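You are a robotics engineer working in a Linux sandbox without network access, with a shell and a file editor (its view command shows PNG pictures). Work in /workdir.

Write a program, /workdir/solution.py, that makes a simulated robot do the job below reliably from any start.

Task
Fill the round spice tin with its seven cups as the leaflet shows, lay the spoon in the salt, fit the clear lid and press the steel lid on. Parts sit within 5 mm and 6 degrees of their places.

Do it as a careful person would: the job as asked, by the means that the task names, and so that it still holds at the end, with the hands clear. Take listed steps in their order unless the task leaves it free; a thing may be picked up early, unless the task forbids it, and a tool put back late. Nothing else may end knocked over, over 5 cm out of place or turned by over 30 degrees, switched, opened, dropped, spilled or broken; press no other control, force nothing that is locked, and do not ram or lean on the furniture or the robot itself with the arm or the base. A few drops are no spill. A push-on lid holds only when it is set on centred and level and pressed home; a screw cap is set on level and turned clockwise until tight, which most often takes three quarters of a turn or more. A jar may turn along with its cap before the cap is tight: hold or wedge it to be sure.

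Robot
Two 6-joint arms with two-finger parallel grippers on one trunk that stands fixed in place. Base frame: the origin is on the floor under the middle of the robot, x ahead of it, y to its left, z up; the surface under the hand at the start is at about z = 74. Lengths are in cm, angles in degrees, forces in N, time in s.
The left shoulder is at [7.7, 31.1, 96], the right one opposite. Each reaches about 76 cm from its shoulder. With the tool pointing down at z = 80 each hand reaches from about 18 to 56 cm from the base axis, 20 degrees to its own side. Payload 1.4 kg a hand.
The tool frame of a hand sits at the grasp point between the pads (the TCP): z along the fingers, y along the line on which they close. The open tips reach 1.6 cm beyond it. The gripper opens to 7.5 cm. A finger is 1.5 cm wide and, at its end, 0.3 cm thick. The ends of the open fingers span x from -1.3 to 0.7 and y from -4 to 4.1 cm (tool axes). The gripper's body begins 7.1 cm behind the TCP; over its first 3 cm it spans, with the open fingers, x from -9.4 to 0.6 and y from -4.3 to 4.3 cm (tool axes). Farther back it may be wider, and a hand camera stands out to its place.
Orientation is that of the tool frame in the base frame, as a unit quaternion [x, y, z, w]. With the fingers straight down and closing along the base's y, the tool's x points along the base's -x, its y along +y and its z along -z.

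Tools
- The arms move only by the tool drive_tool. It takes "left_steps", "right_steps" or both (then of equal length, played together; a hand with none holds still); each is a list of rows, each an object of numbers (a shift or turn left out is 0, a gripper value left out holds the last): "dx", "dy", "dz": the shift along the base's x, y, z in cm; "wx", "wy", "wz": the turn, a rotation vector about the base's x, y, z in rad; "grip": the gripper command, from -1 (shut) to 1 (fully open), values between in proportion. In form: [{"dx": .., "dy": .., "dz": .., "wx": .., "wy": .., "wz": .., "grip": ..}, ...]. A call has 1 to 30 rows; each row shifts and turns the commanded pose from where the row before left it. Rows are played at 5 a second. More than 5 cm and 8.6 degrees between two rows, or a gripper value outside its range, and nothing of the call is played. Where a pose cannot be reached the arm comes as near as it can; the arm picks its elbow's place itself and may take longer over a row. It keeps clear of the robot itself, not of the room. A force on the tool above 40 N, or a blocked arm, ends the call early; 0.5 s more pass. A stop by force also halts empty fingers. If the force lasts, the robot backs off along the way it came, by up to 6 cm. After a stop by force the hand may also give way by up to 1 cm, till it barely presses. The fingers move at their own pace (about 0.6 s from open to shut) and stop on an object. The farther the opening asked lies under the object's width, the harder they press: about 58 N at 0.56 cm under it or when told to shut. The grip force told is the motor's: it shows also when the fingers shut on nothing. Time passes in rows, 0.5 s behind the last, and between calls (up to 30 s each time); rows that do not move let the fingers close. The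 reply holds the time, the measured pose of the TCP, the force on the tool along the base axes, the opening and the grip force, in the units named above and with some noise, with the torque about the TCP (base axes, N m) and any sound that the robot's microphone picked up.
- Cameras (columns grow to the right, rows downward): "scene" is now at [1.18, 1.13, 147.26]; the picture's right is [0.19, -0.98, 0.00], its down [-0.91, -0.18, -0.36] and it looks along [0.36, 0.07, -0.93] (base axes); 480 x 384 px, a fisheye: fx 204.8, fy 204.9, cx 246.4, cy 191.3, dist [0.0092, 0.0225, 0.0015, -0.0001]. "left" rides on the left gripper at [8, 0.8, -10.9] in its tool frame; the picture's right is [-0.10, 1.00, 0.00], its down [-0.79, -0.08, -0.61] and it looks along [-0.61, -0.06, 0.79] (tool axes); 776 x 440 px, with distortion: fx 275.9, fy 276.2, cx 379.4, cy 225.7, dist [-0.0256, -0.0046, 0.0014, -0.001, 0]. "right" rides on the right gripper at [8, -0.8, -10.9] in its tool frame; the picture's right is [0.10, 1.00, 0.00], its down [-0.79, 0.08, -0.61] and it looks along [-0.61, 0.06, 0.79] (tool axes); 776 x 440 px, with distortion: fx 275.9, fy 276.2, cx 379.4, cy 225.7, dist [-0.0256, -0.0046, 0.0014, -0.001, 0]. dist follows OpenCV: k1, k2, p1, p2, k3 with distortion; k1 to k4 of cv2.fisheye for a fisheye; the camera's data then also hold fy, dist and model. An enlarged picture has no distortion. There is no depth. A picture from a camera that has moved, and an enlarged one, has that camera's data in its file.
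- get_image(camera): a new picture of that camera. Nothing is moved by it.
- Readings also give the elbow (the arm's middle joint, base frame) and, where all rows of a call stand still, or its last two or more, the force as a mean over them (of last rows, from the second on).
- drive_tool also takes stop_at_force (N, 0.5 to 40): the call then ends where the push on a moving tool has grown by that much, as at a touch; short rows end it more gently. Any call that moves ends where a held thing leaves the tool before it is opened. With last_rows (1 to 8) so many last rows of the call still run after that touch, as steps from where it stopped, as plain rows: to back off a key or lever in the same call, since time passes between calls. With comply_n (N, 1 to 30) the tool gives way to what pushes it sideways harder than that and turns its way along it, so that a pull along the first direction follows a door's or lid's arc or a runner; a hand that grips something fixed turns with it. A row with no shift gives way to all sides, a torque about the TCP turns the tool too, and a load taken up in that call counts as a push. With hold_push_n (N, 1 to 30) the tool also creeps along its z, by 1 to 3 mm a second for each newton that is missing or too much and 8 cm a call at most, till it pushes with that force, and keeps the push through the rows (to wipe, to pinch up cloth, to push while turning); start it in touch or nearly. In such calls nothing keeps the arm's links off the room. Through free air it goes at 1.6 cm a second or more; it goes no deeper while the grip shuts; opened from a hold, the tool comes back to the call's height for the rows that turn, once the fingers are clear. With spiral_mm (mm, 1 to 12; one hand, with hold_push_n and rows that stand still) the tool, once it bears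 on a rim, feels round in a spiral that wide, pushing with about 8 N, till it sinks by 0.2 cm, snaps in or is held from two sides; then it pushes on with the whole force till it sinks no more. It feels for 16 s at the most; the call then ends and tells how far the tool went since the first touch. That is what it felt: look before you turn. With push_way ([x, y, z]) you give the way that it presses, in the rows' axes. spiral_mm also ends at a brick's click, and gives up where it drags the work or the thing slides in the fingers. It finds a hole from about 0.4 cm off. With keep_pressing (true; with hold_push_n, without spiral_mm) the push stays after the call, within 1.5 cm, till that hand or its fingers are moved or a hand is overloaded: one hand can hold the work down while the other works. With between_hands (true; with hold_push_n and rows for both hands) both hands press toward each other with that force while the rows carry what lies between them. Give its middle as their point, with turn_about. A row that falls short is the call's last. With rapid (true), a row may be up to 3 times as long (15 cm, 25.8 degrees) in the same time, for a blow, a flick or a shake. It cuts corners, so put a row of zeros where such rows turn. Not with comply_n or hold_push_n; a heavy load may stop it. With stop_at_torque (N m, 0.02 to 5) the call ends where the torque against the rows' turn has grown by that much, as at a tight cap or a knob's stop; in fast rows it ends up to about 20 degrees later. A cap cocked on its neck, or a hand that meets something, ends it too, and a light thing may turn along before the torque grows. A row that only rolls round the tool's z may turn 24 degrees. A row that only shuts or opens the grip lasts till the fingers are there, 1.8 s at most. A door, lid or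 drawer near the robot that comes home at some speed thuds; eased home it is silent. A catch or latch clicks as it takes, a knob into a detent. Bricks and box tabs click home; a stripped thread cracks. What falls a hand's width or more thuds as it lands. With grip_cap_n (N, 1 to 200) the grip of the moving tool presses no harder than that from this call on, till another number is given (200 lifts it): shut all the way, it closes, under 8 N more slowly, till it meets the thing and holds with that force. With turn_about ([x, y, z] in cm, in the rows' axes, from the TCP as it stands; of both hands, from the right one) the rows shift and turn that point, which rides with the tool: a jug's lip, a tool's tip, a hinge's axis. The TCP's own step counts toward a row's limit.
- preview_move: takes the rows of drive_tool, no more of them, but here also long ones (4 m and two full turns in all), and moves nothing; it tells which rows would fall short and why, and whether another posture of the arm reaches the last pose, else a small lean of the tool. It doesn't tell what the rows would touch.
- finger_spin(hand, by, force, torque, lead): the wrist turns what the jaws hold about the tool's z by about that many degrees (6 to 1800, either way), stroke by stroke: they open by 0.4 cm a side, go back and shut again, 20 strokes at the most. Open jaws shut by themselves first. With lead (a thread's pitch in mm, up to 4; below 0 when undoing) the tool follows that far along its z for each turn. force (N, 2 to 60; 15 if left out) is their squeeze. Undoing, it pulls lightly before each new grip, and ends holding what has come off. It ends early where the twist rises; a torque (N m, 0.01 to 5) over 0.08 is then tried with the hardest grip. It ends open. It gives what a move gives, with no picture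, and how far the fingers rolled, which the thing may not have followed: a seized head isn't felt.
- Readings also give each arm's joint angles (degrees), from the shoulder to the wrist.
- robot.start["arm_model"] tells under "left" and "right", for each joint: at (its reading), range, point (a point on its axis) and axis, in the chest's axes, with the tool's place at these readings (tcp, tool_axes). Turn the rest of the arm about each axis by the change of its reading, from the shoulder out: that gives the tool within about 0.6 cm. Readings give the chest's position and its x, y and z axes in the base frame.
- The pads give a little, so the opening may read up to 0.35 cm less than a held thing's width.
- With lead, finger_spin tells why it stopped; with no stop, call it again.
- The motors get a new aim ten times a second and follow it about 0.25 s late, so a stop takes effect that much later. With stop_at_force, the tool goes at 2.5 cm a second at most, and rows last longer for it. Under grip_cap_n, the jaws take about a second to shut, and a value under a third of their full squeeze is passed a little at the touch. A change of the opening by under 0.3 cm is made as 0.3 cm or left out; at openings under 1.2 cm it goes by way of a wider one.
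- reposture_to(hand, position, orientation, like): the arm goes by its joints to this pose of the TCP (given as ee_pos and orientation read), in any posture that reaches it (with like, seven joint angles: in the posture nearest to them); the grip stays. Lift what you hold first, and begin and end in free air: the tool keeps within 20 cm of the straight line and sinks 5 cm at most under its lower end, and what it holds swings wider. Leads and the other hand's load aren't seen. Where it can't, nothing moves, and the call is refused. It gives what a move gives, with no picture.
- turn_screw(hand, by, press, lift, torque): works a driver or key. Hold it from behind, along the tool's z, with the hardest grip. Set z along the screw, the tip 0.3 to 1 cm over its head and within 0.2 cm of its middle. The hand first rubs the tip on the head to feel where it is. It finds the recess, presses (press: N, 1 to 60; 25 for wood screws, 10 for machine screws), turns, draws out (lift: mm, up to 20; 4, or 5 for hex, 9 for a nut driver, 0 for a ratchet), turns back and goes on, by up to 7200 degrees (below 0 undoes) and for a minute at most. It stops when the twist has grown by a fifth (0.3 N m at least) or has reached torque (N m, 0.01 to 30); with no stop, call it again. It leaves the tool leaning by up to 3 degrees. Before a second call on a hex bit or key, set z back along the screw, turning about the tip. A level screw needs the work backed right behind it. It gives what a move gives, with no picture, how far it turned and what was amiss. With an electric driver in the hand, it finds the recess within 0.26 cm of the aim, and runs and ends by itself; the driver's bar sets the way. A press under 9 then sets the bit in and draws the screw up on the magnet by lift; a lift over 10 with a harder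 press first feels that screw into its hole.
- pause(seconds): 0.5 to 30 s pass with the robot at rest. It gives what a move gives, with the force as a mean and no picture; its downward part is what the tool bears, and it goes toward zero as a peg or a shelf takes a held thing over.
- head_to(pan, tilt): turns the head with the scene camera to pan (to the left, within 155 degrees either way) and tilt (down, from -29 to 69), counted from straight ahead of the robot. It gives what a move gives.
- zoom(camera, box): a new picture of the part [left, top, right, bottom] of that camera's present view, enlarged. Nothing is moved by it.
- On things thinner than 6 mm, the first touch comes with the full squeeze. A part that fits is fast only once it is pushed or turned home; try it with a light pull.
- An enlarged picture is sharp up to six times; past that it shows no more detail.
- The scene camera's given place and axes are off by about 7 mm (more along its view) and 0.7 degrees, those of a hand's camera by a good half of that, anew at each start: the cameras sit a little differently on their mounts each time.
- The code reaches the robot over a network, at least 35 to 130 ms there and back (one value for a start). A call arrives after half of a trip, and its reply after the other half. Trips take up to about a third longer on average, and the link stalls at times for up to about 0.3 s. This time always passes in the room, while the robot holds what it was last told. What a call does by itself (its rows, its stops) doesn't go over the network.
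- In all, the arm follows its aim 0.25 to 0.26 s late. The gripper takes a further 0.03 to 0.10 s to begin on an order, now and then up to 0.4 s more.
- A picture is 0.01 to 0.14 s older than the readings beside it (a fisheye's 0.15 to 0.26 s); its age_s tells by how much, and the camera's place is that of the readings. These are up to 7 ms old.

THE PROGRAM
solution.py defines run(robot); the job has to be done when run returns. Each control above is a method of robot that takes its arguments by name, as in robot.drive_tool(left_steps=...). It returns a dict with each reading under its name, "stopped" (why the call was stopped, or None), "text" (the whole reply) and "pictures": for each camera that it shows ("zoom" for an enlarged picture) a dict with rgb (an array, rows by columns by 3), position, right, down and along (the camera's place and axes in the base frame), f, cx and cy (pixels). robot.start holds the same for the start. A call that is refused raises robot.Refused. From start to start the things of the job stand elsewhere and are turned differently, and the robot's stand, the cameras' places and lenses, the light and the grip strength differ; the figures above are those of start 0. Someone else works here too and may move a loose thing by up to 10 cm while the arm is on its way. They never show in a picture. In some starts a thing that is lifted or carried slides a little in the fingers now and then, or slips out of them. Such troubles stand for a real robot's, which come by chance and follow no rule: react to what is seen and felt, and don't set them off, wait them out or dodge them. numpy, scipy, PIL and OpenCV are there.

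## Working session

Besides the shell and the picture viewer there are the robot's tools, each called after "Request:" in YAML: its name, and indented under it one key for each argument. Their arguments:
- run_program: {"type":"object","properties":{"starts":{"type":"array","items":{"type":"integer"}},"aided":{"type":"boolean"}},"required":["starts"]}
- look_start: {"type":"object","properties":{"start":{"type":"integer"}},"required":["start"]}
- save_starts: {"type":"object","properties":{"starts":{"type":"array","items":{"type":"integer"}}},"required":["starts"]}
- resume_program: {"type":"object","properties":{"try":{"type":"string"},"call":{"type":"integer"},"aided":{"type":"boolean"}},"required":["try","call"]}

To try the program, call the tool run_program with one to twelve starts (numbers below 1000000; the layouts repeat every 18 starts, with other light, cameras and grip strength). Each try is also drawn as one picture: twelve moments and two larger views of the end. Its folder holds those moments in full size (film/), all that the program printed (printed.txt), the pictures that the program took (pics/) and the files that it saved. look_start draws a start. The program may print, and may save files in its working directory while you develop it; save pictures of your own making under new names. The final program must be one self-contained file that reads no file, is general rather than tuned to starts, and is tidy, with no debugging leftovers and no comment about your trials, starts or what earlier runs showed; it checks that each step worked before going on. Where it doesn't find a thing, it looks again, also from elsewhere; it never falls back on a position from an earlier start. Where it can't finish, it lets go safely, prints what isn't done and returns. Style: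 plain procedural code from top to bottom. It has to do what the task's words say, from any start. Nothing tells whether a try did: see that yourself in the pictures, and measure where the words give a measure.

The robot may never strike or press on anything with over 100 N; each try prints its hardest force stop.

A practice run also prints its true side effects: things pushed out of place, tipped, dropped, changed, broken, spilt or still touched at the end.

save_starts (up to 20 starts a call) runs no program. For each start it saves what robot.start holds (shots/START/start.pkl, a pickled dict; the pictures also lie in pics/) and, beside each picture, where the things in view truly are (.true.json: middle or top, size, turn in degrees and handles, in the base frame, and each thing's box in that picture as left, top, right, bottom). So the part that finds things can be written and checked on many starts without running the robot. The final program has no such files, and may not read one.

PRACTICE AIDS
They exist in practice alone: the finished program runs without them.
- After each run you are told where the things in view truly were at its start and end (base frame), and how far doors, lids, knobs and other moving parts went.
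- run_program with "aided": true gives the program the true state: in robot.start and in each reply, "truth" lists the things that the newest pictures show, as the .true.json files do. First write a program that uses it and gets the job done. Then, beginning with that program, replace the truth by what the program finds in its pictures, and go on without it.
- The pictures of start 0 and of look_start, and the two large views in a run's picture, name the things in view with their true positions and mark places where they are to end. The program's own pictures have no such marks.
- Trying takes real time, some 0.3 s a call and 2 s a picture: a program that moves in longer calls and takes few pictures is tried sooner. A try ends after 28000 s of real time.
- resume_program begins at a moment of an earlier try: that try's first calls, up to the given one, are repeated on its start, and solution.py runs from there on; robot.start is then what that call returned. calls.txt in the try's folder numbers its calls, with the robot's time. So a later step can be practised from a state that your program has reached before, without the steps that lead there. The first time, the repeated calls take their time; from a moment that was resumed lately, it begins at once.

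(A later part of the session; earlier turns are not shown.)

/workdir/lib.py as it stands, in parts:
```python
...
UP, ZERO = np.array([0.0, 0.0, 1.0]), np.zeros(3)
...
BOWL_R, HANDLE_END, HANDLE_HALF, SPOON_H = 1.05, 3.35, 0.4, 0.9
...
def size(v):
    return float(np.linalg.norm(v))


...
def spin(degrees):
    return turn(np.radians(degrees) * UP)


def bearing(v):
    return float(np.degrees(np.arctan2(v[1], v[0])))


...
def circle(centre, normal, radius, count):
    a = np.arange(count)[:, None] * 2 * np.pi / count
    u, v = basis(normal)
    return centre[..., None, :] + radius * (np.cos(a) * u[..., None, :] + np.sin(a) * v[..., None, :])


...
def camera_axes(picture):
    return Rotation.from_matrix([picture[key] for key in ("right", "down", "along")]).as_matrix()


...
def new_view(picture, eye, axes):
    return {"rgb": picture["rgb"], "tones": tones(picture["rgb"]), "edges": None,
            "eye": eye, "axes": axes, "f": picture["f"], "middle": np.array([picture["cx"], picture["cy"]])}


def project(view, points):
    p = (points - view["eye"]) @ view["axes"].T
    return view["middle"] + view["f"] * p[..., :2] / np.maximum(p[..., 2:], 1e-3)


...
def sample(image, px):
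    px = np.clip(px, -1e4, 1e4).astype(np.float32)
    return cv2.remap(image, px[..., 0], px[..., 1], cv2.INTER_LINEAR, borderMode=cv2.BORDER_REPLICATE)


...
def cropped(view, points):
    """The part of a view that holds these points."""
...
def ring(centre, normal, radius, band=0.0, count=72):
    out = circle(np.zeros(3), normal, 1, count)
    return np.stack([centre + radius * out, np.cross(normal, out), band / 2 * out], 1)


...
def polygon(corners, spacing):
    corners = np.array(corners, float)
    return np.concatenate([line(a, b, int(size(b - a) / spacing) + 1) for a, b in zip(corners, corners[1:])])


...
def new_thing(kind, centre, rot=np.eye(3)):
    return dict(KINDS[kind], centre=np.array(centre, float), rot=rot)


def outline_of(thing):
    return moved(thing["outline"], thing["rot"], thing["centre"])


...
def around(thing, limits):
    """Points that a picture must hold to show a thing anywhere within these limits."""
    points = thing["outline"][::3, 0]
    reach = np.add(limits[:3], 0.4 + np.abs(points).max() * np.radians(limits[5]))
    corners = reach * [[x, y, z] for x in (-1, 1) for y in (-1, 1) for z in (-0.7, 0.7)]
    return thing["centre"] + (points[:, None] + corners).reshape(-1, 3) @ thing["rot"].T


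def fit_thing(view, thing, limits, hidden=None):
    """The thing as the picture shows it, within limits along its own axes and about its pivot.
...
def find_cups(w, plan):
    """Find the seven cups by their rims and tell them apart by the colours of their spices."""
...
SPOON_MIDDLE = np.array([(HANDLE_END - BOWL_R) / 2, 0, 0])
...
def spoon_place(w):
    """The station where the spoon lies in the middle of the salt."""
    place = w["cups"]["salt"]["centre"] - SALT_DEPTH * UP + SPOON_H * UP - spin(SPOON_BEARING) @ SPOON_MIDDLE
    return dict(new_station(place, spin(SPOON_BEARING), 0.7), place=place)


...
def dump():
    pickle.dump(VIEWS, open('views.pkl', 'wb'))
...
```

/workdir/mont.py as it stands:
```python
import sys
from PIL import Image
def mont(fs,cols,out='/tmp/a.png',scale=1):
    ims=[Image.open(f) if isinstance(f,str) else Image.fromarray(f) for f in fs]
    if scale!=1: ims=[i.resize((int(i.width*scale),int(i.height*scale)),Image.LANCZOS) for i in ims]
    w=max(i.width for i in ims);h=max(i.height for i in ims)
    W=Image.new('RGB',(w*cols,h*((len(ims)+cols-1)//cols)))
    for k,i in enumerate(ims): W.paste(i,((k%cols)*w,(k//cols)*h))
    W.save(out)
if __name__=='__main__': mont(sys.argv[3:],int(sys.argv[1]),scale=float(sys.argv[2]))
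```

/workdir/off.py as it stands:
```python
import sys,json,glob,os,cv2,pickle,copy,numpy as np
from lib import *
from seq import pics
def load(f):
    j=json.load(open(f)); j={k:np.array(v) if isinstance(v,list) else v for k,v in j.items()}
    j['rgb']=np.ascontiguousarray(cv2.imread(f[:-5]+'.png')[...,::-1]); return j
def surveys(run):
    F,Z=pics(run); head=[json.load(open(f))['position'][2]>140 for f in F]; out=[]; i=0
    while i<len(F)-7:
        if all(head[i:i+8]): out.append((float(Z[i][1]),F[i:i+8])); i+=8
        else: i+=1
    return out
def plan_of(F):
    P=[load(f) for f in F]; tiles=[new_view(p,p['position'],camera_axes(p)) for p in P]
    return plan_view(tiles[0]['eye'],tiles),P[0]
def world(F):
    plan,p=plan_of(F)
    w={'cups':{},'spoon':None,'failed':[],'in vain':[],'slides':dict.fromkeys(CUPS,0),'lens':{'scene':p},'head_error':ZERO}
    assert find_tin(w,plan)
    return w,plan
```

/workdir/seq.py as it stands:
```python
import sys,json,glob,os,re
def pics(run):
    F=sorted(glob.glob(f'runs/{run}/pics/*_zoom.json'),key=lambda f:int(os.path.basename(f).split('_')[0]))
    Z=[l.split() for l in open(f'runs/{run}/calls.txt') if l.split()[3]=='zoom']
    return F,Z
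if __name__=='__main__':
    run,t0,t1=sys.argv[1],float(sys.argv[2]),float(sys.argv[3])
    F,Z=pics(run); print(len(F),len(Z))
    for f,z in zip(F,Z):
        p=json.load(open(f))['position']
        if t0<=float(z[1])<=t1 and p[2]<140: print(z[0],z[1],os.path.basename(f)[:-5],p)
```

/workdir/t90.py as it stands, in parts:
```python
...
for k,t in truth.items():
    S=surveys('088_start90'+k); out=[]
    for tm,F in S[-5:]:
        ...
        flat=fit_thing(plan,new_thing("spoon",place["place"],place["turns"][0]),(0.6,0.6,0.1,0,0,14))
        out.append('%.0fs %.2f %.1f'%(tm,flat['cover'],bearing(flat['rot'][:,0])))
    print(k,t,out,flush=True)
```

```bash
cd /workdir && cat src/20_vision.py | sed -n 60,200p; sed -n 1,99p src/22_things.py
```

```text
def tone_at(view, points):
    return np.median(sample(view["tones"], project(view, points)[None])[0], 0)


def edge_maps(view):
    """At half size and for 8 directions across: how clearly a sharp edge passes each pixel."""
    if view["edges"] is None:
        sharp = view["tones"] - cv2.GaussianBlur(view["tones"], (0, 0), 2.5)
        gx, gy = cv2.Sobel(sharp, -1, 1, 0) / 4, cv2.Sobel(sharp, -1, 0, 1) / 4
        xx, xy, yy = (cv2.pyrDown((a * b) @ np.ones(3, np.float32)) for a, b in ((gx, gx), (gx, gy), (gy, gy)))
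        grain = 0.02 + 2 * cv2.blur(np.sqrt(np.maximum((xx + yy) / 2 - np.hypot((xx - yy) / 2, xy), 0)), (7, 7))
        edges, (v, u) = [], np.mgrid[-3:4, -3:4]
        for c, s, _ in heading(np.arange(8) * 22.5):
            stroke = np.exp(-(c * u + s * v) ** 2 - (c * v - s * u) ** 2 / 12)
            across = float(2 * (c * c - s * s)) * (xx - yy) + float(8 * c * s) * xy - xx - yy
            edges.append(np.sqrt(np.maximum(cv2.filter2D(across, -1, stroke / stroke.sum()), 0)))
        edges = np.array(edges)
        view["edges"] = np.float32(edges / (edges + grain))
    return view["edges"]


def way_of(across):
    return np.round(np.arctan2(across[:, 1], across[:, 0]) * 8 / np.pi).astype(int) % 8


def widened(maps, pixels):
    box = (int(pixels) | 1,) * 2
    return np.array([cv2.blur(cv2.dilate(m, np.ones(box, np.uint8)), box) for m in maps])


def edge_profiles(view, px, across, offsets):
    """How clearly an edge passes at these offsets from each point."""
    spots, along = px[:, None] + offsets[:, None] * across[:, None], across[:, None, ::-1] * [1, -1]
    tone = sum(sample(view["tones"], spots + k * along) for k in range(-3, 4, 2)) / 4
    step = np.roll(tone, -3, 1) - np.roll(tone, 3, 1)
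    step[:, :3] = step[:, -3:] = 0
    step = np.maximum(np.linalg.norm(step, axis=-1) - np.linalg.norm(np.median(step, 1, keepdims=True), axis=-1), 0)
    peak = cv2.dilate(step, np.ones((1, 11), np.uint8)) + 1e-6
    return (step / peak) ** 3 * peak ** 2 / (peak ** 2 + 0.05 ** 2) * in_view(view, spots, 3)


# ---------------------------------------------------------------- fitting outlines to pictures
# An outline is an array of points by 3 by 3: each point, the line's direction there, and half the
# width of the line, if it is a band with two edges such as the top of a thin wall.

def ring(centre, normal, radius, band=0.0, count=72):
    out = circle(np.zeros(3), normal, 1, count)
    return np.stack([centre + radius * out, np.cross(normal, out), band / 2 * out], 1)


def line(a, b, count):
    return np.array([[a + (b - a) * (k + 0.5) / count, unit(b - a), np.zeros(3)] for k in range(count)])


def moved(outline, rot, shift):
    result = outline @ rot.T
    result[:, 0] += shift
    return result


def edges_of(view, outline):
    """The outline's edges that are in view: (their points, offsets in pixels, directions across)."""
    outline = outline[in_view(view, project(view, outline[:, 0]), 4)]
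    points = outline[:, 0]
    px = project(view, points)
    across = unit(project(view, points + 0.01 * outline[:, 1]) - px)[:, ::-1] * [1, -1]
    half = np.abs(dot(project(view, points + outline[:, 2]) - px, across))
    band = outline[:, 2].any(1)
    half = (np.maximum(half, 1.1) * band)[:, None] * across
    return np.r_[points, points[band]], np.r_[half, -half[band]], np.r_[across, across[band]]


def fit_outline(view, outline, limits):
    """The turn and the shift that lay an outline on the picture's edges, and the share of it that the
    picture then bears out. limits: 3 in cm and 3 in degrees, along and about the outline's axes."""
    rng, limits = np.random.default_rng(0), np.r_[limits[:3], np.radians(limits[3:])] + 1e-6
    points, beside, across = edges_of(view, outline)
    if len(points) < 16:
        return np.eye(3), np.zeros(3), 0.0

    def pixels(x, points):
        x = x * limits
        return project(view, x[:, None, :3] + points @ turn(x[:, 3:]).transpose(0, 2, 1))

    def slopes(x):
        return dot(pixels(x + 1e-3 * np.eye(6), points) - pixels(x[None], points), across) / 1e-3

    def improve(x, score, spread, rounds):
        """Random steps, each of which moves the outline by about so many pixels."""
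        for _ in range(rounds):
            y = x[:, None] + rng.normal(size=(len(x), 32, 6)) / np.hypot(gains / spread, 4) @ modes
            y[:, 0] = x
            s = (score(y.reshape(-1, 6)).reshape(len(x), -1) - 0.01 * dot(y, y) - (np.abs(y) > 1.3).any(-1))
            x = y[np.arange(len(x)), s.argmax(1)]
        return x[np.argsort(-s.max(1))], s.max()

    def rough(x):
        px = np.clip((pixels(x, points[few]) + beside[few]) / 2 + 0.5, 0, np.array(maps.shape[:0:-1]) - 1).astype(int)
        return maps[way, px[..., 1], px[..., 0]].mean(1)

    _, gains, modes = np.linalg.svd(slopes(np.zeros(6)).T / np.sqrt(len(points)), full_matrices=False)
    few = np.unique(np.linspace(0, len(points) - 1, 91).astype(int))
    way, slack = way_of(across[few]), 2.0
    while np.prod(np.maximum(gains / slack, 1)) > 400:
        slack *= 1.6
    x, maps = rng.uniform(-1, 1, (6000, 6)), widened(edge_maps(view), slack)
    x[0] = 0
    x = x[np.argsort(0.01 * dot(x, x) - rough(x))[:64]]
    while slack > 1.9:
        maps = widened(edge_maps(view), slack)
        x = improve(x, rough, slack / 3, 3)[0][:max(len(x) * 2 // 3, 12)]
        slack /= 1.6

    def polish(x0, spreads):
        points, beside, across = edges
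        profiles = edge_profiles(view, pixels(x0[None], points)[0] + beside, across, np.arange(-40, 41) / 4)
        slope, x = slopes(x0), np.tile(x0, (6, 1))
        for spread in spreads:
            smooth = cv2.GaussianBlur(profiles, (21, 1), 0.5 + 2 * spread)
            x, best = improve(x, lambda y: smooth[np.arange(len(points)), np.clip(
                40.5 + 4 * (y - x0) @ slope, 0, 80).astype(int)].mean(1), spread, 3)
        return best, x[0], profiles[np.arange(len(points)), np.clip(40.5 + 4 * (x[0] - x0) @ slope, 0, 80).astype(int)]

    def renew(x):
        rot, shift = turn(x[3:] * limits[3:]), x[:3] * limits[:3]
        points, beside, across = edges_of(view, moved(outline, rot, shift))
        return (points - shift) @ rot, beside, across

    expected, edges = len(points), renew(x[0])
    points, beside, across = edges
    if len(points) < max(16, 0.6 * expected):
        return np.eye(3), np.zeros(3), 0.0
    x = max((polish(start, (1.5, 0.8, 0.4)) for start in x[:6]), key=lambda result: result[0])[1]
    _, x, clear = polish(x, (0.5, 0.25, 0.12, 0.06))
    view.setdefault("marks", []).append((pixels(x[None], points)[0] + beside - view["middle"], clear > 0.25))  #DBG
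    return turn(x[3:] * limits[3:]), x[:3] * limits[:3], float(np.minimum(2 * clear, 1).mean())


# ---------------------------------------------------------------- things
# A thing is a dict with its "outline", its "centre" (the middle of its top) and its turn "rot".

def polygon(corners, spacing):
    corners = np.array(corners, float)
    return np.concatenate([line(a, b, int(size(b - a) / spacing) + 1) for a, b in zip(corners, corners[1:])])


def new_kind(outline, least, least_held=0, slides=None, turns=(1, 1, 0), seen_from=None):
    """least, least_held: the share of the outline that a picture must bear out. slides: how far the
    thing may move in the fingers, along and about its axes. turns: how well a turn about each axis
    shows. seen_from: gives the outline for a camera's place, where it depends on that."""
    return {"outline": outline, "least": least, "least_held": least_held, "slides": np.array(slides),
            "turns": np.array(turns), "seen_from": seen_from, "pivot": ZERO}


HANDLE = polygon([[BOWL_R, -HANDLE_HALF, 0], [HANDLE_END, -HANDLE_HALF, 0],
                  [HANDLE_END, HANDLE_HALF, 0], [BOWL_R, HANDLE_HALF, 0]], 0.1)
FOOT = polygon([[HANDLE_END, y * HANDLE_HALF, z * SPOON_H] for y, z in ((-1, 0), (-1, -1), (1, -1), (1, 0))], 0.12)
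BOWL = np.concatenate([ring(z * UP, UP, r, 0, 40) for r, z in ((BOWL_R + 0.01, 0), (0.91, -0.62), (0.56, -SPOON_H))])
DISC, BEVEL, SKIRT = ring(ZERO, UP, 8.74, 0, 130), ring(-0.33 * UP, UP, 9.06, 0, 130), ring(-1.33 * UP, UP, 9.06, 0, 70)
ON_SIDE = turn([0, np.pi / 2, 0])


def spoon_from(eye):
    """The spoon's top and, from near by, as much of the bowl's silhouette and the foot as its handle lets show."""
    if size(eye) > 40:
        return np.r_[ring(ZERO, UP, BOWL_R - 0.04, 0.1, 28), HANDLE]
    bowl = BOWL[:, 0]
    flat = (bowl - eye) @ np.transpose(basis(unit(eye))) / ((eye - bowl) @ unit(eye))[:, None]
    hull = bowl[cv2.convexHull(np.float32(flat), returnPoints=False)[:, 0]]
    below = np.r_[polygon(np.r_[hull, hull[:1]], 0.15), FOOT]
    x, y, z = below[:, 0].T
    share = z / np.minimum(z - eye[2], -0.1)
    x, y = x + share * (eye[0] - x), y + share * (eye[1] - y)
    covered = (z > -0.05) | (x > 0) & (x < HANDLE_END) & (np.abs(y) < HANDLE_HALF + 0.05)
    return np.r_[ring(ZERO, UP, BOWL_R - 0.04, 0.1, 64), HANDLE, below[~covered]]


def steel_lid_from(eye):
    """The lid's top, and its bevel and skirt where they face the camera."""
    return np.concatenate([DISC] + [edge[dot(unit(level(edge[:, 0])) + slope * UP, eye - edge[:, 0]) >= 0]
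                                    for edge, slope in ((BEVEL, 0.6), (SKIRT, -0.2))])


def lying_cup_from(eye):
    """The silhouette of a cup on its side, with the whole of an end that faces the camera."""
    eye, radius, half = eye @ ON_SIDE, CUP_R - CUP_WALL, CUP_H / 2 * UP
    ends = [ring(end, UP, radius) for end in (half, -half)]
    ends = [end[(dot(level(end[:, 0]), eye) > radius ** 2) | (eye[2] / end[0, 0, 2] > 1)] for end in ends]
    aside = np.degrees(np.arccos(min(radius / size(level(eye)), 1))) * np.array([-1, 1])
    sides = [line(side - half, side + half, 12) for side in radius * heading(bearing(eye) + aside)]
    return moved(np.concatenate(ends + sides), ON_SIDE, ZERO)


KINDS = {
    "cup": new_kind(ring(ZERO, UP, CUP_R - CUP_WALL / 2, CUP_WALL, 60), 0.55, 0.7, (0.8, 0.2, 0.8, 5, 14, 0)),
    "lying cup": new_kind(lying_cup_from(20 * UP), 0.38, 0.5, (0.8, 0.2, 0.8, 0, 14, 5), (0, 0.4, 1), lying_cup_from),
    "tin": new_kind(ring(ZERO, UP, TIN_R - TIN_WALL / 2, TIN_WALL, 150), 0.33),
    "clear lid": new_kind(ring(ZERO, UP, 8.22, 0.46, 120), 0.5, 0.5, (0.8, 0.4, 0.8, 5, 10, 0)),
    "steel lid": new_kind(np.r_[DISC, BEVEL, SKIRT], 0.5, 0.5, (0.8, 0.4, 0.8, 5, 10, 0), seen_from=steel_lid_from),
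    "board": new_kind(polygon(BOARD_HALF * np.sqrt(2) * heading(np.arange(45, 406, 90)), 1.4), 0.3),
    "spoon": new_kind(np.r_[BOWL, HANDLE, FOOT], 0.42, 0.5, (0.9, 0.2, 0.6, 10, 12, 0), (0.4, 0.4, 1), spoon_from)}


def new_thing(kind, centre, rot=np.eye(3)):
    return dict(KINDS[kind], centre=np.array(centre, float), rot=rot)


def outline_of(thing):
    return moved(thing["outline"], thing["rot"], thing["centre"])


def tilt_of(thing):
    return angle(thing["rot"][:, 2], UP)


def around(thing, limits):
    """Points that a picture must hold to show a thing anywhere within these limits."""
    points = thing["outline"][::3, 0]
    reach = np.add(limits[:3], 0.4 + np.abs(points).max() * np.radians(limits[5]))
    corners = reach * [[x, y, z] for x in (-1, 1) for y in (-1, 1) for z in (-0.7, 0.7)]
    return thing["centre"] + (points[:, None] + corners).reshape(-1, 3) @ thing["rot"].T


def fit_thing(view, thing, limits, hidden=None):
    """The thing as the picture shows it, within limits along its own axes and about its pivot.
    hidden tells which points to leave out."""
    view, pivot = cropped(view, around(thing, limits)), thing["pivot"]
    eye = (view["eye"] - thing["centre"]) @ thing["rot"]
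    outline = thing["seen_from"](eye) if thing["seen_from"] else thing["outline"]
    if hidden:
        outline = outline[~hidden(thing["centre"] + outline[:, 0] @ thing["rot"].T)]
    view.update(eye=eye - pivot, axes=view["axes"] @ thing["rot"])
    rot, shift, cover = fit_outline(view, moved(outline, np.eye(3), -pivot), limits)
    return dict(thing, centre=thing["centre"] + thing["rot"] @ (pivot + shift - rot @ pivot), rot=thing["rot"] @ rot,
                cover=cover)
```

```bash
cd /workdir && cat > t91.py <<'E'
from off import *
from mont import mont
truth={'158':-95,'161':-93,'163':-92,'162':-90,'159':-89,'167':-90}
ims=[]
for k,t in truth.items():
    S=surveys('088_start90'+k)
    tm,F=S[-3]
    w,plan=world(F); find_cups(w,plan); place=spoon_place(w)
    res=[]
    for d in (-8,-4,0,4,8):
        rot=spin(-90+d); c=place['place']+spin(-90)@SPOON_MIDDLE-rot@SPOON_MIDDLE
        f=fit_thing(plan,new_thing("spoon",c,rot),(0.6,0.6,0.1,0,0,14)); res.append('%.2f %.1f'%(f['cover'],bearing(f['rot'][:,0])))
        if d==0: flat=f
    print(k,t,res)
    P=[load(f) for f in F]; tiles=[new_view(p,p['position']-w['head_error'],camera_axes(p)) for p in P]
    x,y=np.mgrid[3.5:-3.5:-0.014,3.5:-3.5:-0.014]; Q=w['cups']['salt']['centre']*[1,1,0]+[0,0,flat['centre'][2]]+np.stack([x,y,0*x],-1)
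    v=max(tiles,key=lambda v:np.minimum(project(v,Q[250,250]),np.array(v['rgb'].shape[1::-1])-project(v,Q[250,250])).min())
    im=np.ascontiguousarray((255*(sample(v['rgb'],project(v,Q))/255.)**0.7).astype(np.uint8))
    o=outline_of(flat)[:,0]; u=np.stack([(Q[0,0,1]-o[:,1])/0.014,(Q[0,0,0]-o[:,0])/0.014],1)
    for a in u: cv2.circle(im,(int(a[0]),int(a[1])),1,(255,0,0),-1)
    cv2.putText(im,k+' %d'%t,(4,18),0,0.6,(255,255,0),2); ims.append(im)
    print('px per cm',v['f']/size(flat['centre']-v['eye']))
mont(ims,3)
E
python3 t91.py
```

```text
158 -95 ['0.68 -90.5', '0.67 -90.6', '0.68 -90.5', '0.68 -90.3', '0.67 -90.7']
px per cm 12.239341064673509
161 -93 ['0.68 -91.1', '0.65 -91.1', '0.65 -91.4', '0.66 -91.1', '0.66 -91.0']
px per cm 11.05057492400867
163 -92 ['0.74 -90.6', '0.71 -90.5', '0.73 -92.4', '0.73 -92.2', '0.69 -88.2']
px per cm 12.256239178441241
162 -90 ['0.75 -90.4', '0.76 -89.9', '0.76 -90.4', '0.76 -90.0', '0.75 -89.8']
px per cm 10.005972609927133
159 -89 ['0.76 -90.7', '0.76 -90.6', '0.74 -88.1', '0.76 -90.6', '0.76 -90.4']
px per cm 12.132465251427188
167 -90 ['0.65 -91.7', '0.65 -91.6', '0.65 -91.5', '0.67 -91.1', '0.68 -91.2']
px per cm 12.244808778807656
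```

View /tmp/a.png

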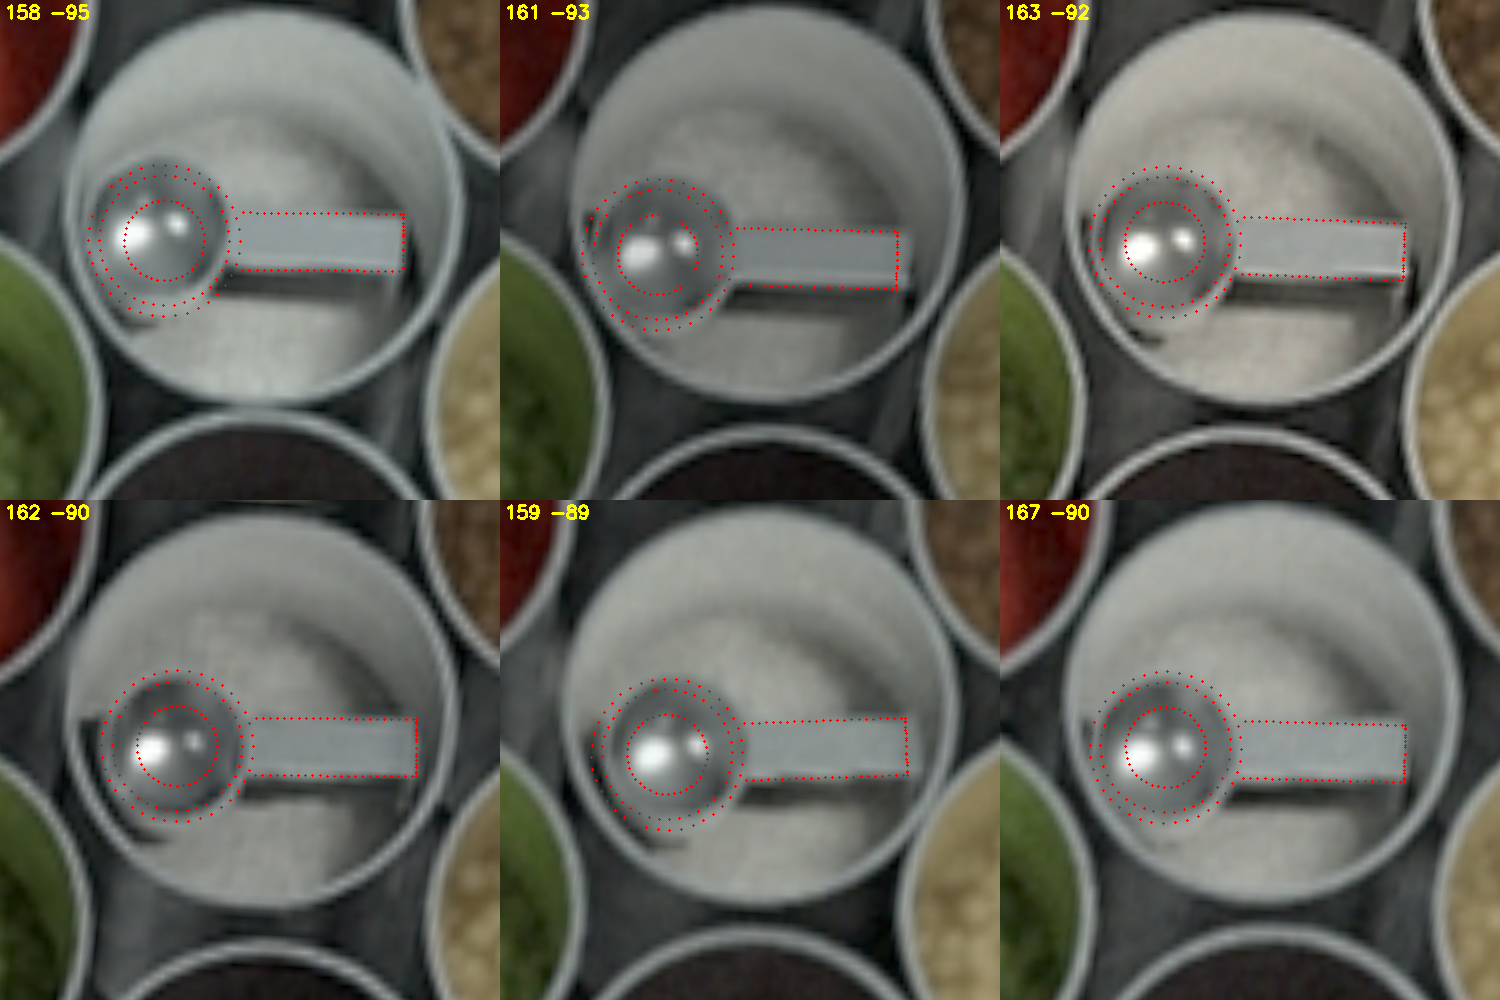

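```bash
cd /workdir && cat > t92.py <<'E'
from off import *
from mont import mont
ims=[]
run='088_start90158'
S=surveys(run)
for tm,F in S[-3:]:
    w,plan=world(F)
    P=[load(f) for f in F]; tiles=[new_view(p,p['position']-w['head_error'],camera_axes(p)) for p in P]
    x,y=np.mgrid[3.5:-3.5:-0.014,3.5:-3.5:-0.014]; Q=w['tin']['centre']*[1,1,0]+[0,0,77.35]+np.stack([x,y,0*x],-1)
    v=max(tiles,key=lambda v:np.minimum(project(v,Q[250,250]),np.array(v['rgb'].shape[1::-1])-project(v,Q[250,250])).min())
    im=np.ascontiguousarray((255*(sample(v['rgb'],project(v,Q))/255.)**0.7).astype(np.uint8))
    cv2.putText(im,'%.0f'%tm,(4,18),0,0.6,(255,255,0),2); ims.append(im)
F,Z=pics(run)
for f,z in zip(F,Z):
    p=load(f)
    if 1075<float(z[1])<1200 and p['position'][2]<140: print(z[0],z[1],os.path.basename(f),p['position'])
mont(ims,3)
E
python3 t92.py; awk '$2>1085 && $2<1115' runs/088_start90158/calls.txt | cut -c1-200; cat src/50_handle.py | sed -n 120,200p
```

```text
827 1075.5 881_zoom.json [ 49.34 -20.39  91.98]
829 1077.1 883_zoom.json [ 49.55 -20.72  91.88]
835 1082.7 889_zoom.json [ 49.56 -21.14  89.73]
838 1085.2 892_zoom.json [ 49.5  -21.01  90.03]
844 1090.9 898_zoom.json [ 49.51 -20.95  90.07]
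873 1123.4 928_zoom.json [ 31.1  -54.79  94.62]
879 1131.7 934_zoom.json [ 30.88 -54.72  89.97]
882 1134.1 937_zoom.json [ 30.96 -54.86  88.19]
893 1146.7 948_zoom.json [ 31.01 -55.12  90.95]
895 1153.1 950_zoom.json [ 38.53 -16.79  97.71]
896 1153.6 951_zoom.json [ 38.53 -16.79  97.71]
899 1156.1 955_zoom.json [ 39.6  -16.34  96.43]
900 1156.5 956_zoom.json [ 39.58 -16.3   96.42]
904 1160.3 960_zoom.json [ 39.63 -16.28  93.53]
912 1168.3 968_zoom.json [ 39.55 -16.29  90.13]
933 1196.5 989_zoom.json [ 26.86 -34.35  94.76]
837 1085.1 s drive_tool
838 1085.2 s zoom
839 1086.5 s drive_tool
840 1087.6 s drive_tool
841 1088.6 s drive_tool
842 1089.7 s drive_tool
843 1090.7 s drive_tool
844 1090.9 s zoom
845 1093.1 s drive_tool
846 1094.1 s drive_tool
847 1095.1 s drive_tool
848 1096.2 s drive_tool
849 1097.4 s drive_tool
850 1098.6 s drive_tool
851 1099.8 s drive_tool
852 1101.1 s drive_tool
853 1107.7 s drive_tool
854 1109.4 s drive_tool
855 1111.4 s drive_tool
856 1111.5 s zoom
857 1111.7 s zoom
858 1111.8 s zoom
859 1111.9 s zoom
860 1112.0 s zoom
861 1112.2 s zoom
862 1112.3 s zoom
863 1112.5 s zoom
        return False
    truth(w)  #DBG
    w["failed"] = []
    if not inside:
        forget_sightings(arm)
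    return sight_held(w, arm)


def let_go(w, arm, station):
    """Open the fingers and draw the hand straight up."""
    if arm["loaded"]:
        arm["loaded"] = False
        set_gap(w, arm, arm["hold"]["width"] + station["spare"])
    truth(w)  #DBG
    if arm["pos"][2] < HIGH - 4:
        rise(w, arm, 1.4)
        rise(w, arm, HIGH - 3.5 - arm["pos"][2], 1.5)
    truth(w)  #DBG


def set_in_tin(w, arm, station, stages, lead=ZERO):
    """Lower the held thing to just above its place in the tin, or as near as the fingers find room.
    It comes down from a point that lies lead beside the place. Tells whether it got there."""
    def look(height):
        return locate_nearby(w, arm, tin_and_cups(w, arm)) and (height < stages[-1][0] + 0.1 or sight_held(w, arm))

    if not (look_into_tin(w, arm, pose_over(arm, station, 0)[1]) and sight_held(w, arm)):
        return False
    short, rated = max(((short, rate(w, [arm["hold"]], dict(station, centre=station["place"] + short * UP)))
                        for short in np.arange(0.15, 1.4, 0.1)),
                       key=lambda option: min(option[1]["room"][0], 0.25) - 0.1 * option[0])
    station = dict(station, centre=station["place"], rot=rated["rots"][0])
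    dbg("room now", rated["room"][0], "short", short, bearing(station["rot"][:, 0]))  #DBG
    if rated["room"][0] < -0.3 or not approach(w, arm, dict(station, centre=station["place"] + lead), stages, look):
        return False
    pos, rot = pose_over(arm, station, short)
    if creep(w, arm, pos, rot, 0.5):
        settle(w, arm, station, short, 0.08, look)
    dbg("down", pose_of(arm)[0] - pos, "est", held_thing(arm)["centre"])  #DBG
    truth(w)  #DBG
    return pose_of(arm)[0][2] - pos[2] < 0.45


def set_on_ground(w, arm, station):
    """Stand the held thing at a free spot, feeling for the ground. Tells whether it is down."""
    forget_sightings(arm)
    if travel(w, arm, *pose_over(arm, station, 2.2)) and holding(arm):
        push_down(w, arm, 2, 16)
    dbg("ground", pose_of(arm)[0] - pose_over(arm, station, 0)[0], w["reply"]["text"][:200].replace("\n", "|"))  #DBG
    truth(w)  #DBG
    return not holding(arm) or pose_of(arm)[0][2] < pose_over(arm, station, 1.7)[0][2]


def find_tin_again(w, arm):
    """Carry the load aside and look for the tin, which may have been moved. Tells how far it went."""
    before, side = w["tin"]["centre"], np.sign(arm["shoulder"][1])
    inside = [cup for cup in w["cups"].values() if in_tin(w, cup["centre"])]
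    aside, rot = before + [-8, 30 * side, 10], pose_of(arm)[1]
    rise(w, arm, max(HIGH - 2 - arm["pos"][2], 0.1))
    travel(w, arm, aside, spin(bearing(aside - arm["shoulder"]) - yaw_of(rot)) @ rot)
    survey(w)
    for cup in inside:
        cup["centre"] = cup["centre"] + w["tin"]["centre"] - before
    dbg("TIN AGAIN", w["tin"]["centre"] - before)  #DBG
    return w["tin"]["centre"] - before


def deliver(w, move, stops, put, *how):
    """Set the held thing down where the move ends; if that fails, on the roomiest free spot. Then let go."""
    arm, end = w[move["hold"]["hand"]], move["end"]
    for _ in range(2 * ("place" in end)):
        if put(w, arm, end, *how) or not holding(arm):
            return let_go(w, arm, end)
        shift = find_tin_again(w, arm)
        end = dict(end, centre=end["centre"] + shift, place=end["place"] + shift)
    if "place" in end or rate(w, [arm["hold"]], end)["room"][0] < -0.4 or not set_on_ground(w, arm, end):
        dbg("FALLBACK")  #DBG
        end = max((rate(w, [arm["hold"]], stop) for stop in stops or [move["start"]]),
                  key=lambda stop: stop["room"][0] + apart(stop["centre"], w["tin"]["centre"]) / 50)
        set_on_ground(w, arm, dict(end, rot=end["rots"][0]))
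    let_go(w, arm, end)
```

View /tmp/a.png

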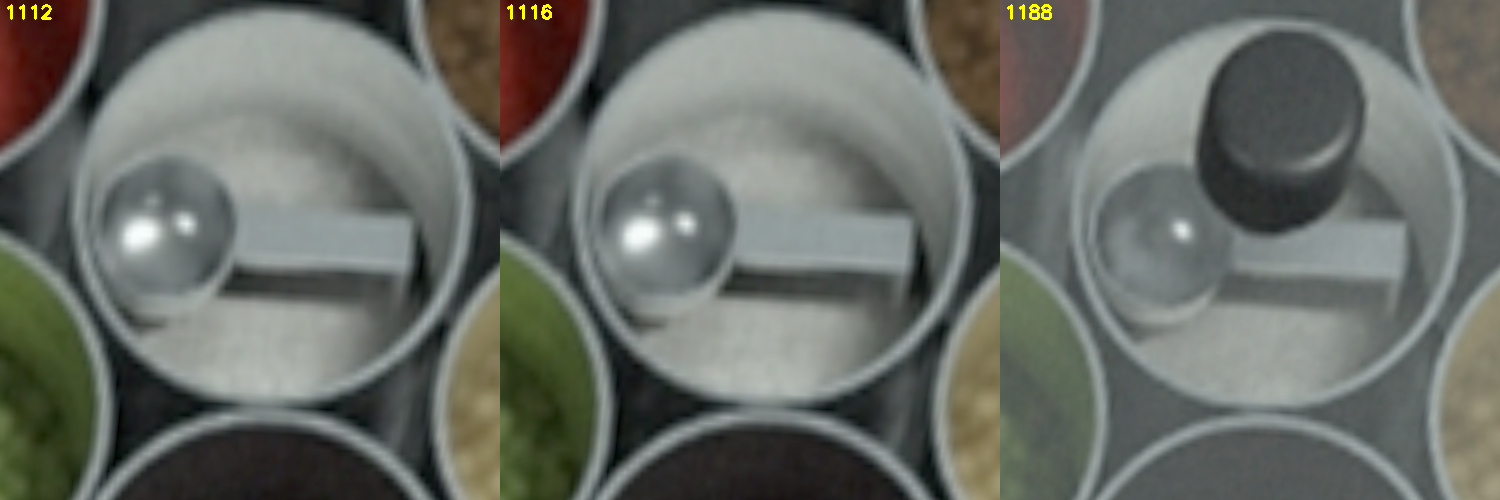

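```bash
cd /workdir && cat > t93.py <<'E'
from off import *
import lib
truth={'158':-95,'159':-89,'160':-89,'161':-93,'162':-90,'163':-92,'164':-90,'165':-90,'166':-89,'167':-90,'168':-91,'169':-91}
data=[]
for k,t in truth.items():
    for tm,F in surveys('088_start90'+k)[-5:-1]:
        try: w,plan=world(F)
        except AssertionError: continue
        if not find_cups(w,plan): continue
        place=spoon_place(w)
        g=new_thing("spoon",place["place"],place["turns"][0])
        flat=fit_thing(plan,g,(0.6,0.6,0.1,0,0,14))
        if flat['cover']>0.6:
            P=[load(f) for f in F]; tiles=[new_view(p,p['position']-w['head_error'],camera_axes(p)) for p in P]
            v=max(tiles,key=lambda v:np.minimum(project(v,flat['centre']),np.array(v['rgb'].shape[1::-1])-project(v,flat['centre'])).min())
            data.append((k,t,cropped(plan,around(g,(2,2,2,0,0,20))),cropped(v,around(g,(2,2,2,0,0,20))),g,flat))
pickle.dump([(k,t,a,b,g['centre'],g['rot'],f['centre'],f['rot']) for k,t,a,b,g,f in data],open('/tmp/sp.pkl','wb'))
E
python3 t93.py; cat > t94.py <<'E'
from off import *
D=pickle.load(open('/tmp/sp.pkl','rb'))
def var(n,band,r,sp):
    H=polygon([[BOWL_R,-HANDLE_HALF,0],[HANDLE_END,-HANDLE_HALF,0],[HANDLE_END,HANDLE_HALF,0],[BOWL_R,HANDLE_HALF,0]],sp)
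    return lambda eye: np.r_[ring(ZERO,UP,r,band,n),H]
print('truth',[t for k,t,*_ in D])
for name,vi in (('plan',2),('tile',3)):
  for n,band,r,sp in ((28,0.1,BOWL_R-0.04,0.1),(60,0.1,BOWL_R-0.04,0.1),(60,0,BOWL_R,0.1),(60,0,BOWL_R-0.08,0.1),(60,0,BOWL_R-0.08,0.2),(60,0.1,BOWL_R-0.04,0.25)):
    e=[];c=[]
    for d in D:
        g=dict(new_thing('spoon',d[4],d[5]),seen_from=var(n,band,r,sp))
        f=fit_thing(dict(d[vi]),g,(0.6,0.6,0.1,0,0,14)); e.append(bearing(f['rot'][:,0])-d[1]); c.append(f['cover'])
    print(name,n,band,round(r,2),sp,'rms %.2f'%np.sqrt(np.mean(np.square(e))),'cover %.2f'%np.mean(c),np.round(e,0).astype(int).tolist())
E
python3 t94.py
```

```text
truth [-95, -95, -89, -89, -89, -93, -93, -90, -90, -92, -92, -90, -90, -90, -90, -89, -89, -89, -90, -90, -91, -91, -91, -91, -91, -91]
plan 28 0.1 1.01 0.1 rms 1.63 cover 0.72 [5, 4, 1, -1, -2, 2, 2, 0, -1, 0, 0, -1, -1, 0, 0, -1, -1, -1, -2, -2, 0, 0, 1, 0, 2, 0]
plan 60 0.1 1.01 0.1 rms 1.39 cover 0.66 [3, 3, 1, 2, 0, 2, 2, 0, 0, 0, 0, 0, 1, 2, 2, -1, -1, -1, -2, -2, 0, 0, 1, 0, 2, 0]
plan 60 0 1.05 0.1 rms 2.66 cover 0.79 [4, 4, 2, 2, 1, 3, 3, 2, 3, 3, 3, 1, 1, 2, 2, 1, 2, 2, 2, 2, 3, 4, 3, 3, 3, 3]
plan 60 0 0.97 0.1 rms 0.98 cover 0.82 [2, 3, -1, 0, -1, 0, 0, 0, 0, 1, 1, -1, -1, 0, 0, -1, -1, 0, 0, 0, 1, 1, 1, 1, 1, 1]
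plan 60 0 0.97 0.2 rms 0.97 cover 0.81 [2, 2, -1, -1, -2, 0, 0, -1, -1, 1, 1, -1, -2, 0, 0, -1, -1, 0, 0, -1, 1, 1, 0, 1, 1, 1]
plan 60 0.1 1.01 0.25 rms 1.45 cover 0.63 [3, 3, 1, 1, 0, 2, 2, -1, 0, 2, 2, 1, 1, 2, 1, -2, -2, -1, -1, 1, 0, 2, 0, 0, 1, 0]
tile 28 0.1 1.01 0.1 rms 1.63 cover 0.71 [4, 4, 1, 1, -2, 2, -1, 0, -1, 2, 2, 1, 1, 2, 0, -1, -1, -1, -1, -1, 1, 2, 0, -1, 0, 0]
tile 60 0.1 1.01 0.1 rms 1.63 cover 0.66 [4, 3, 2, 2, 0, 2, 2, -1, 0, 2, 2, 1, 0, 2, 1, -2, -2, -1, -1, -1, 2, 2, 1, -1, -1, 0]
tile 60 0 1.05 0.1 rms 2.44 cover 0.78 [4, 4, 2, 2, 1, 2, 2, 2, 3, 3, 2, 0, 0, 2, 2, 2, 2, 2, 2, 2, 3, 3, 3, 3, 3, 3]
tile 60 0 0.97 0.1 rms 0.89 cover 0.84 [2, 2, 0, -1, -1, 1, 0, 0, 0, 1, 1, -1, -1, 0, 0, -1, -1, 0, 0, 0, 1, 1, 1, 1, 1, 1]
tile 60 0 0.97 0.2 rms 0.86 cover 0.82 [1, 2, -1, -1, -1, 0, 0, 0, 0, 0, -1, -1, -2, 0, 0, -1, -1, 0, 0, 1, 1, 1, 1, 1, 1, 1]
tile 60 0.1 1.01 0.25 rms 1.65 cover 0.62 [3, 3, 1, 2, 1, 2, 2, 0, 0, 2, 1, 1, 1, 1, 2, -2, -2, -2, 2, -1, 2, 3, 0, 1, -1, 1]
```

```bash
cd /workdir && grep -lE "flat\? 0\.[67].* -8[45]\.[0-9]+$" runs/0[4-8]*/log.txt; for f in $(grep -lE "flat\? 0\.[67].* -8[45]\.[0-9]+$" runs/0[4-8]*/log.txt); do echo == $f; grep -nE "flat\?|in salt|little spice|MOVE|STOPPED|room now" $f | tail -14 | cut -c1-220; done; echo; for f in runs/0[3-8]*/log.txt; do n=$(grep -c "in salt? 0\.[5-9]" $f); [ $n -gt 0 ] && echo $f $n; done | tail -30
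```

```text
runs/070_start90110/log.txt
runs/077_start90145/log.txt
== runs/070_start90110/log.txt
346: 372.7 v67  room now 0.26 short 0.25 -30.00
442: 456.7 v87  room now 0.20 short 1.15 -55.00
587: 613.8 v111 room now 0.31 short 0.85 55.00
669: 682.8 v126 room now 0.31 short 1.35 0.00
722: 715.1 v134 flat? 0.28 [-0.29  0.45 -0.03] -100.00
723: 715.1 v134 in salt? 0.2943547 [1.86 0.44 1.63] -111.93 22.99
728: 747.3 v135 ==== little spice spoon left pitch 40 yaw 90 w 4.4 [-0.1   1.15  1.1 ] room 0.38 [41.84 12.26 75.  ] 155 -> [55.74 17.92 75.7 ] -75 STOP
781: 846.8 v140 flat? 0.26 [-0.26  0.5  -0.02] -104.31
782: 846.8 v140 in salt? 0.39398497 [ 1.29 -1.99 -0.1 ] -170.49 35.12
787: 873.5 v141 ==== little spice spoon left pitch 45 yaw 0 w 0.8 [ 1.56  0.   -0.46] room 0.33 [56.26 17.49 75.65] -73 -> [54.58 -0.13 77.35] -90 TIN
824: 915.5 v148 room now 0.28 short 0.95 -90.00
869: 953.6 v151 flat? 0.70 [-0.16 -0.06  0.06] -85.07
900: 988.2 v157 STOPPED stopped in row 5 (right hand): the held thing left the tool; the commanded pose is now the measured one [0.4, -0.6, -0.8] [ 40.83 -47.74  87.55] 
940:1033.3 v167 room now 0.60 short 0.15 30.00
== runs/077_start90145/log.txt
12:1153.7 v2   flat? 0.75 [-0.08 -0.14  0.03] -84.75
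13:1153.7 v2   in salt? 0.72321343 [-0.06 -0.07  0.01] -87.61 7.89
23:1153.7 v4   flat? 0.75 [-0.05 -0.13 -0.  ] -84.96
24:1153.7 v4   in salt? 0.6992774 [-0.07 -0.08  0.02] -87.97 8.78
34:1153.7 v6   flat? 0.76 [-0.06 -0.13  0.03] -85.13
44:1153.7 v8   flat? 0.75 [-0.03 -0.15 -0.03] -85.13

runs/047_start90037/log.txt 1
runs/050_start90037/log.txt 1
runs/052_start90042/log.txt 2
runs/055_start90042/log.txt 2
runs/056_start90042/log.txt 1
runs/060_start90071/log.txt 1
runs/061_start90085/log.txt 2
runs/065_start90095/log.txt 1
runs/068_start90104/log.txt 1
runs/077_start90145/log.txt 2
```

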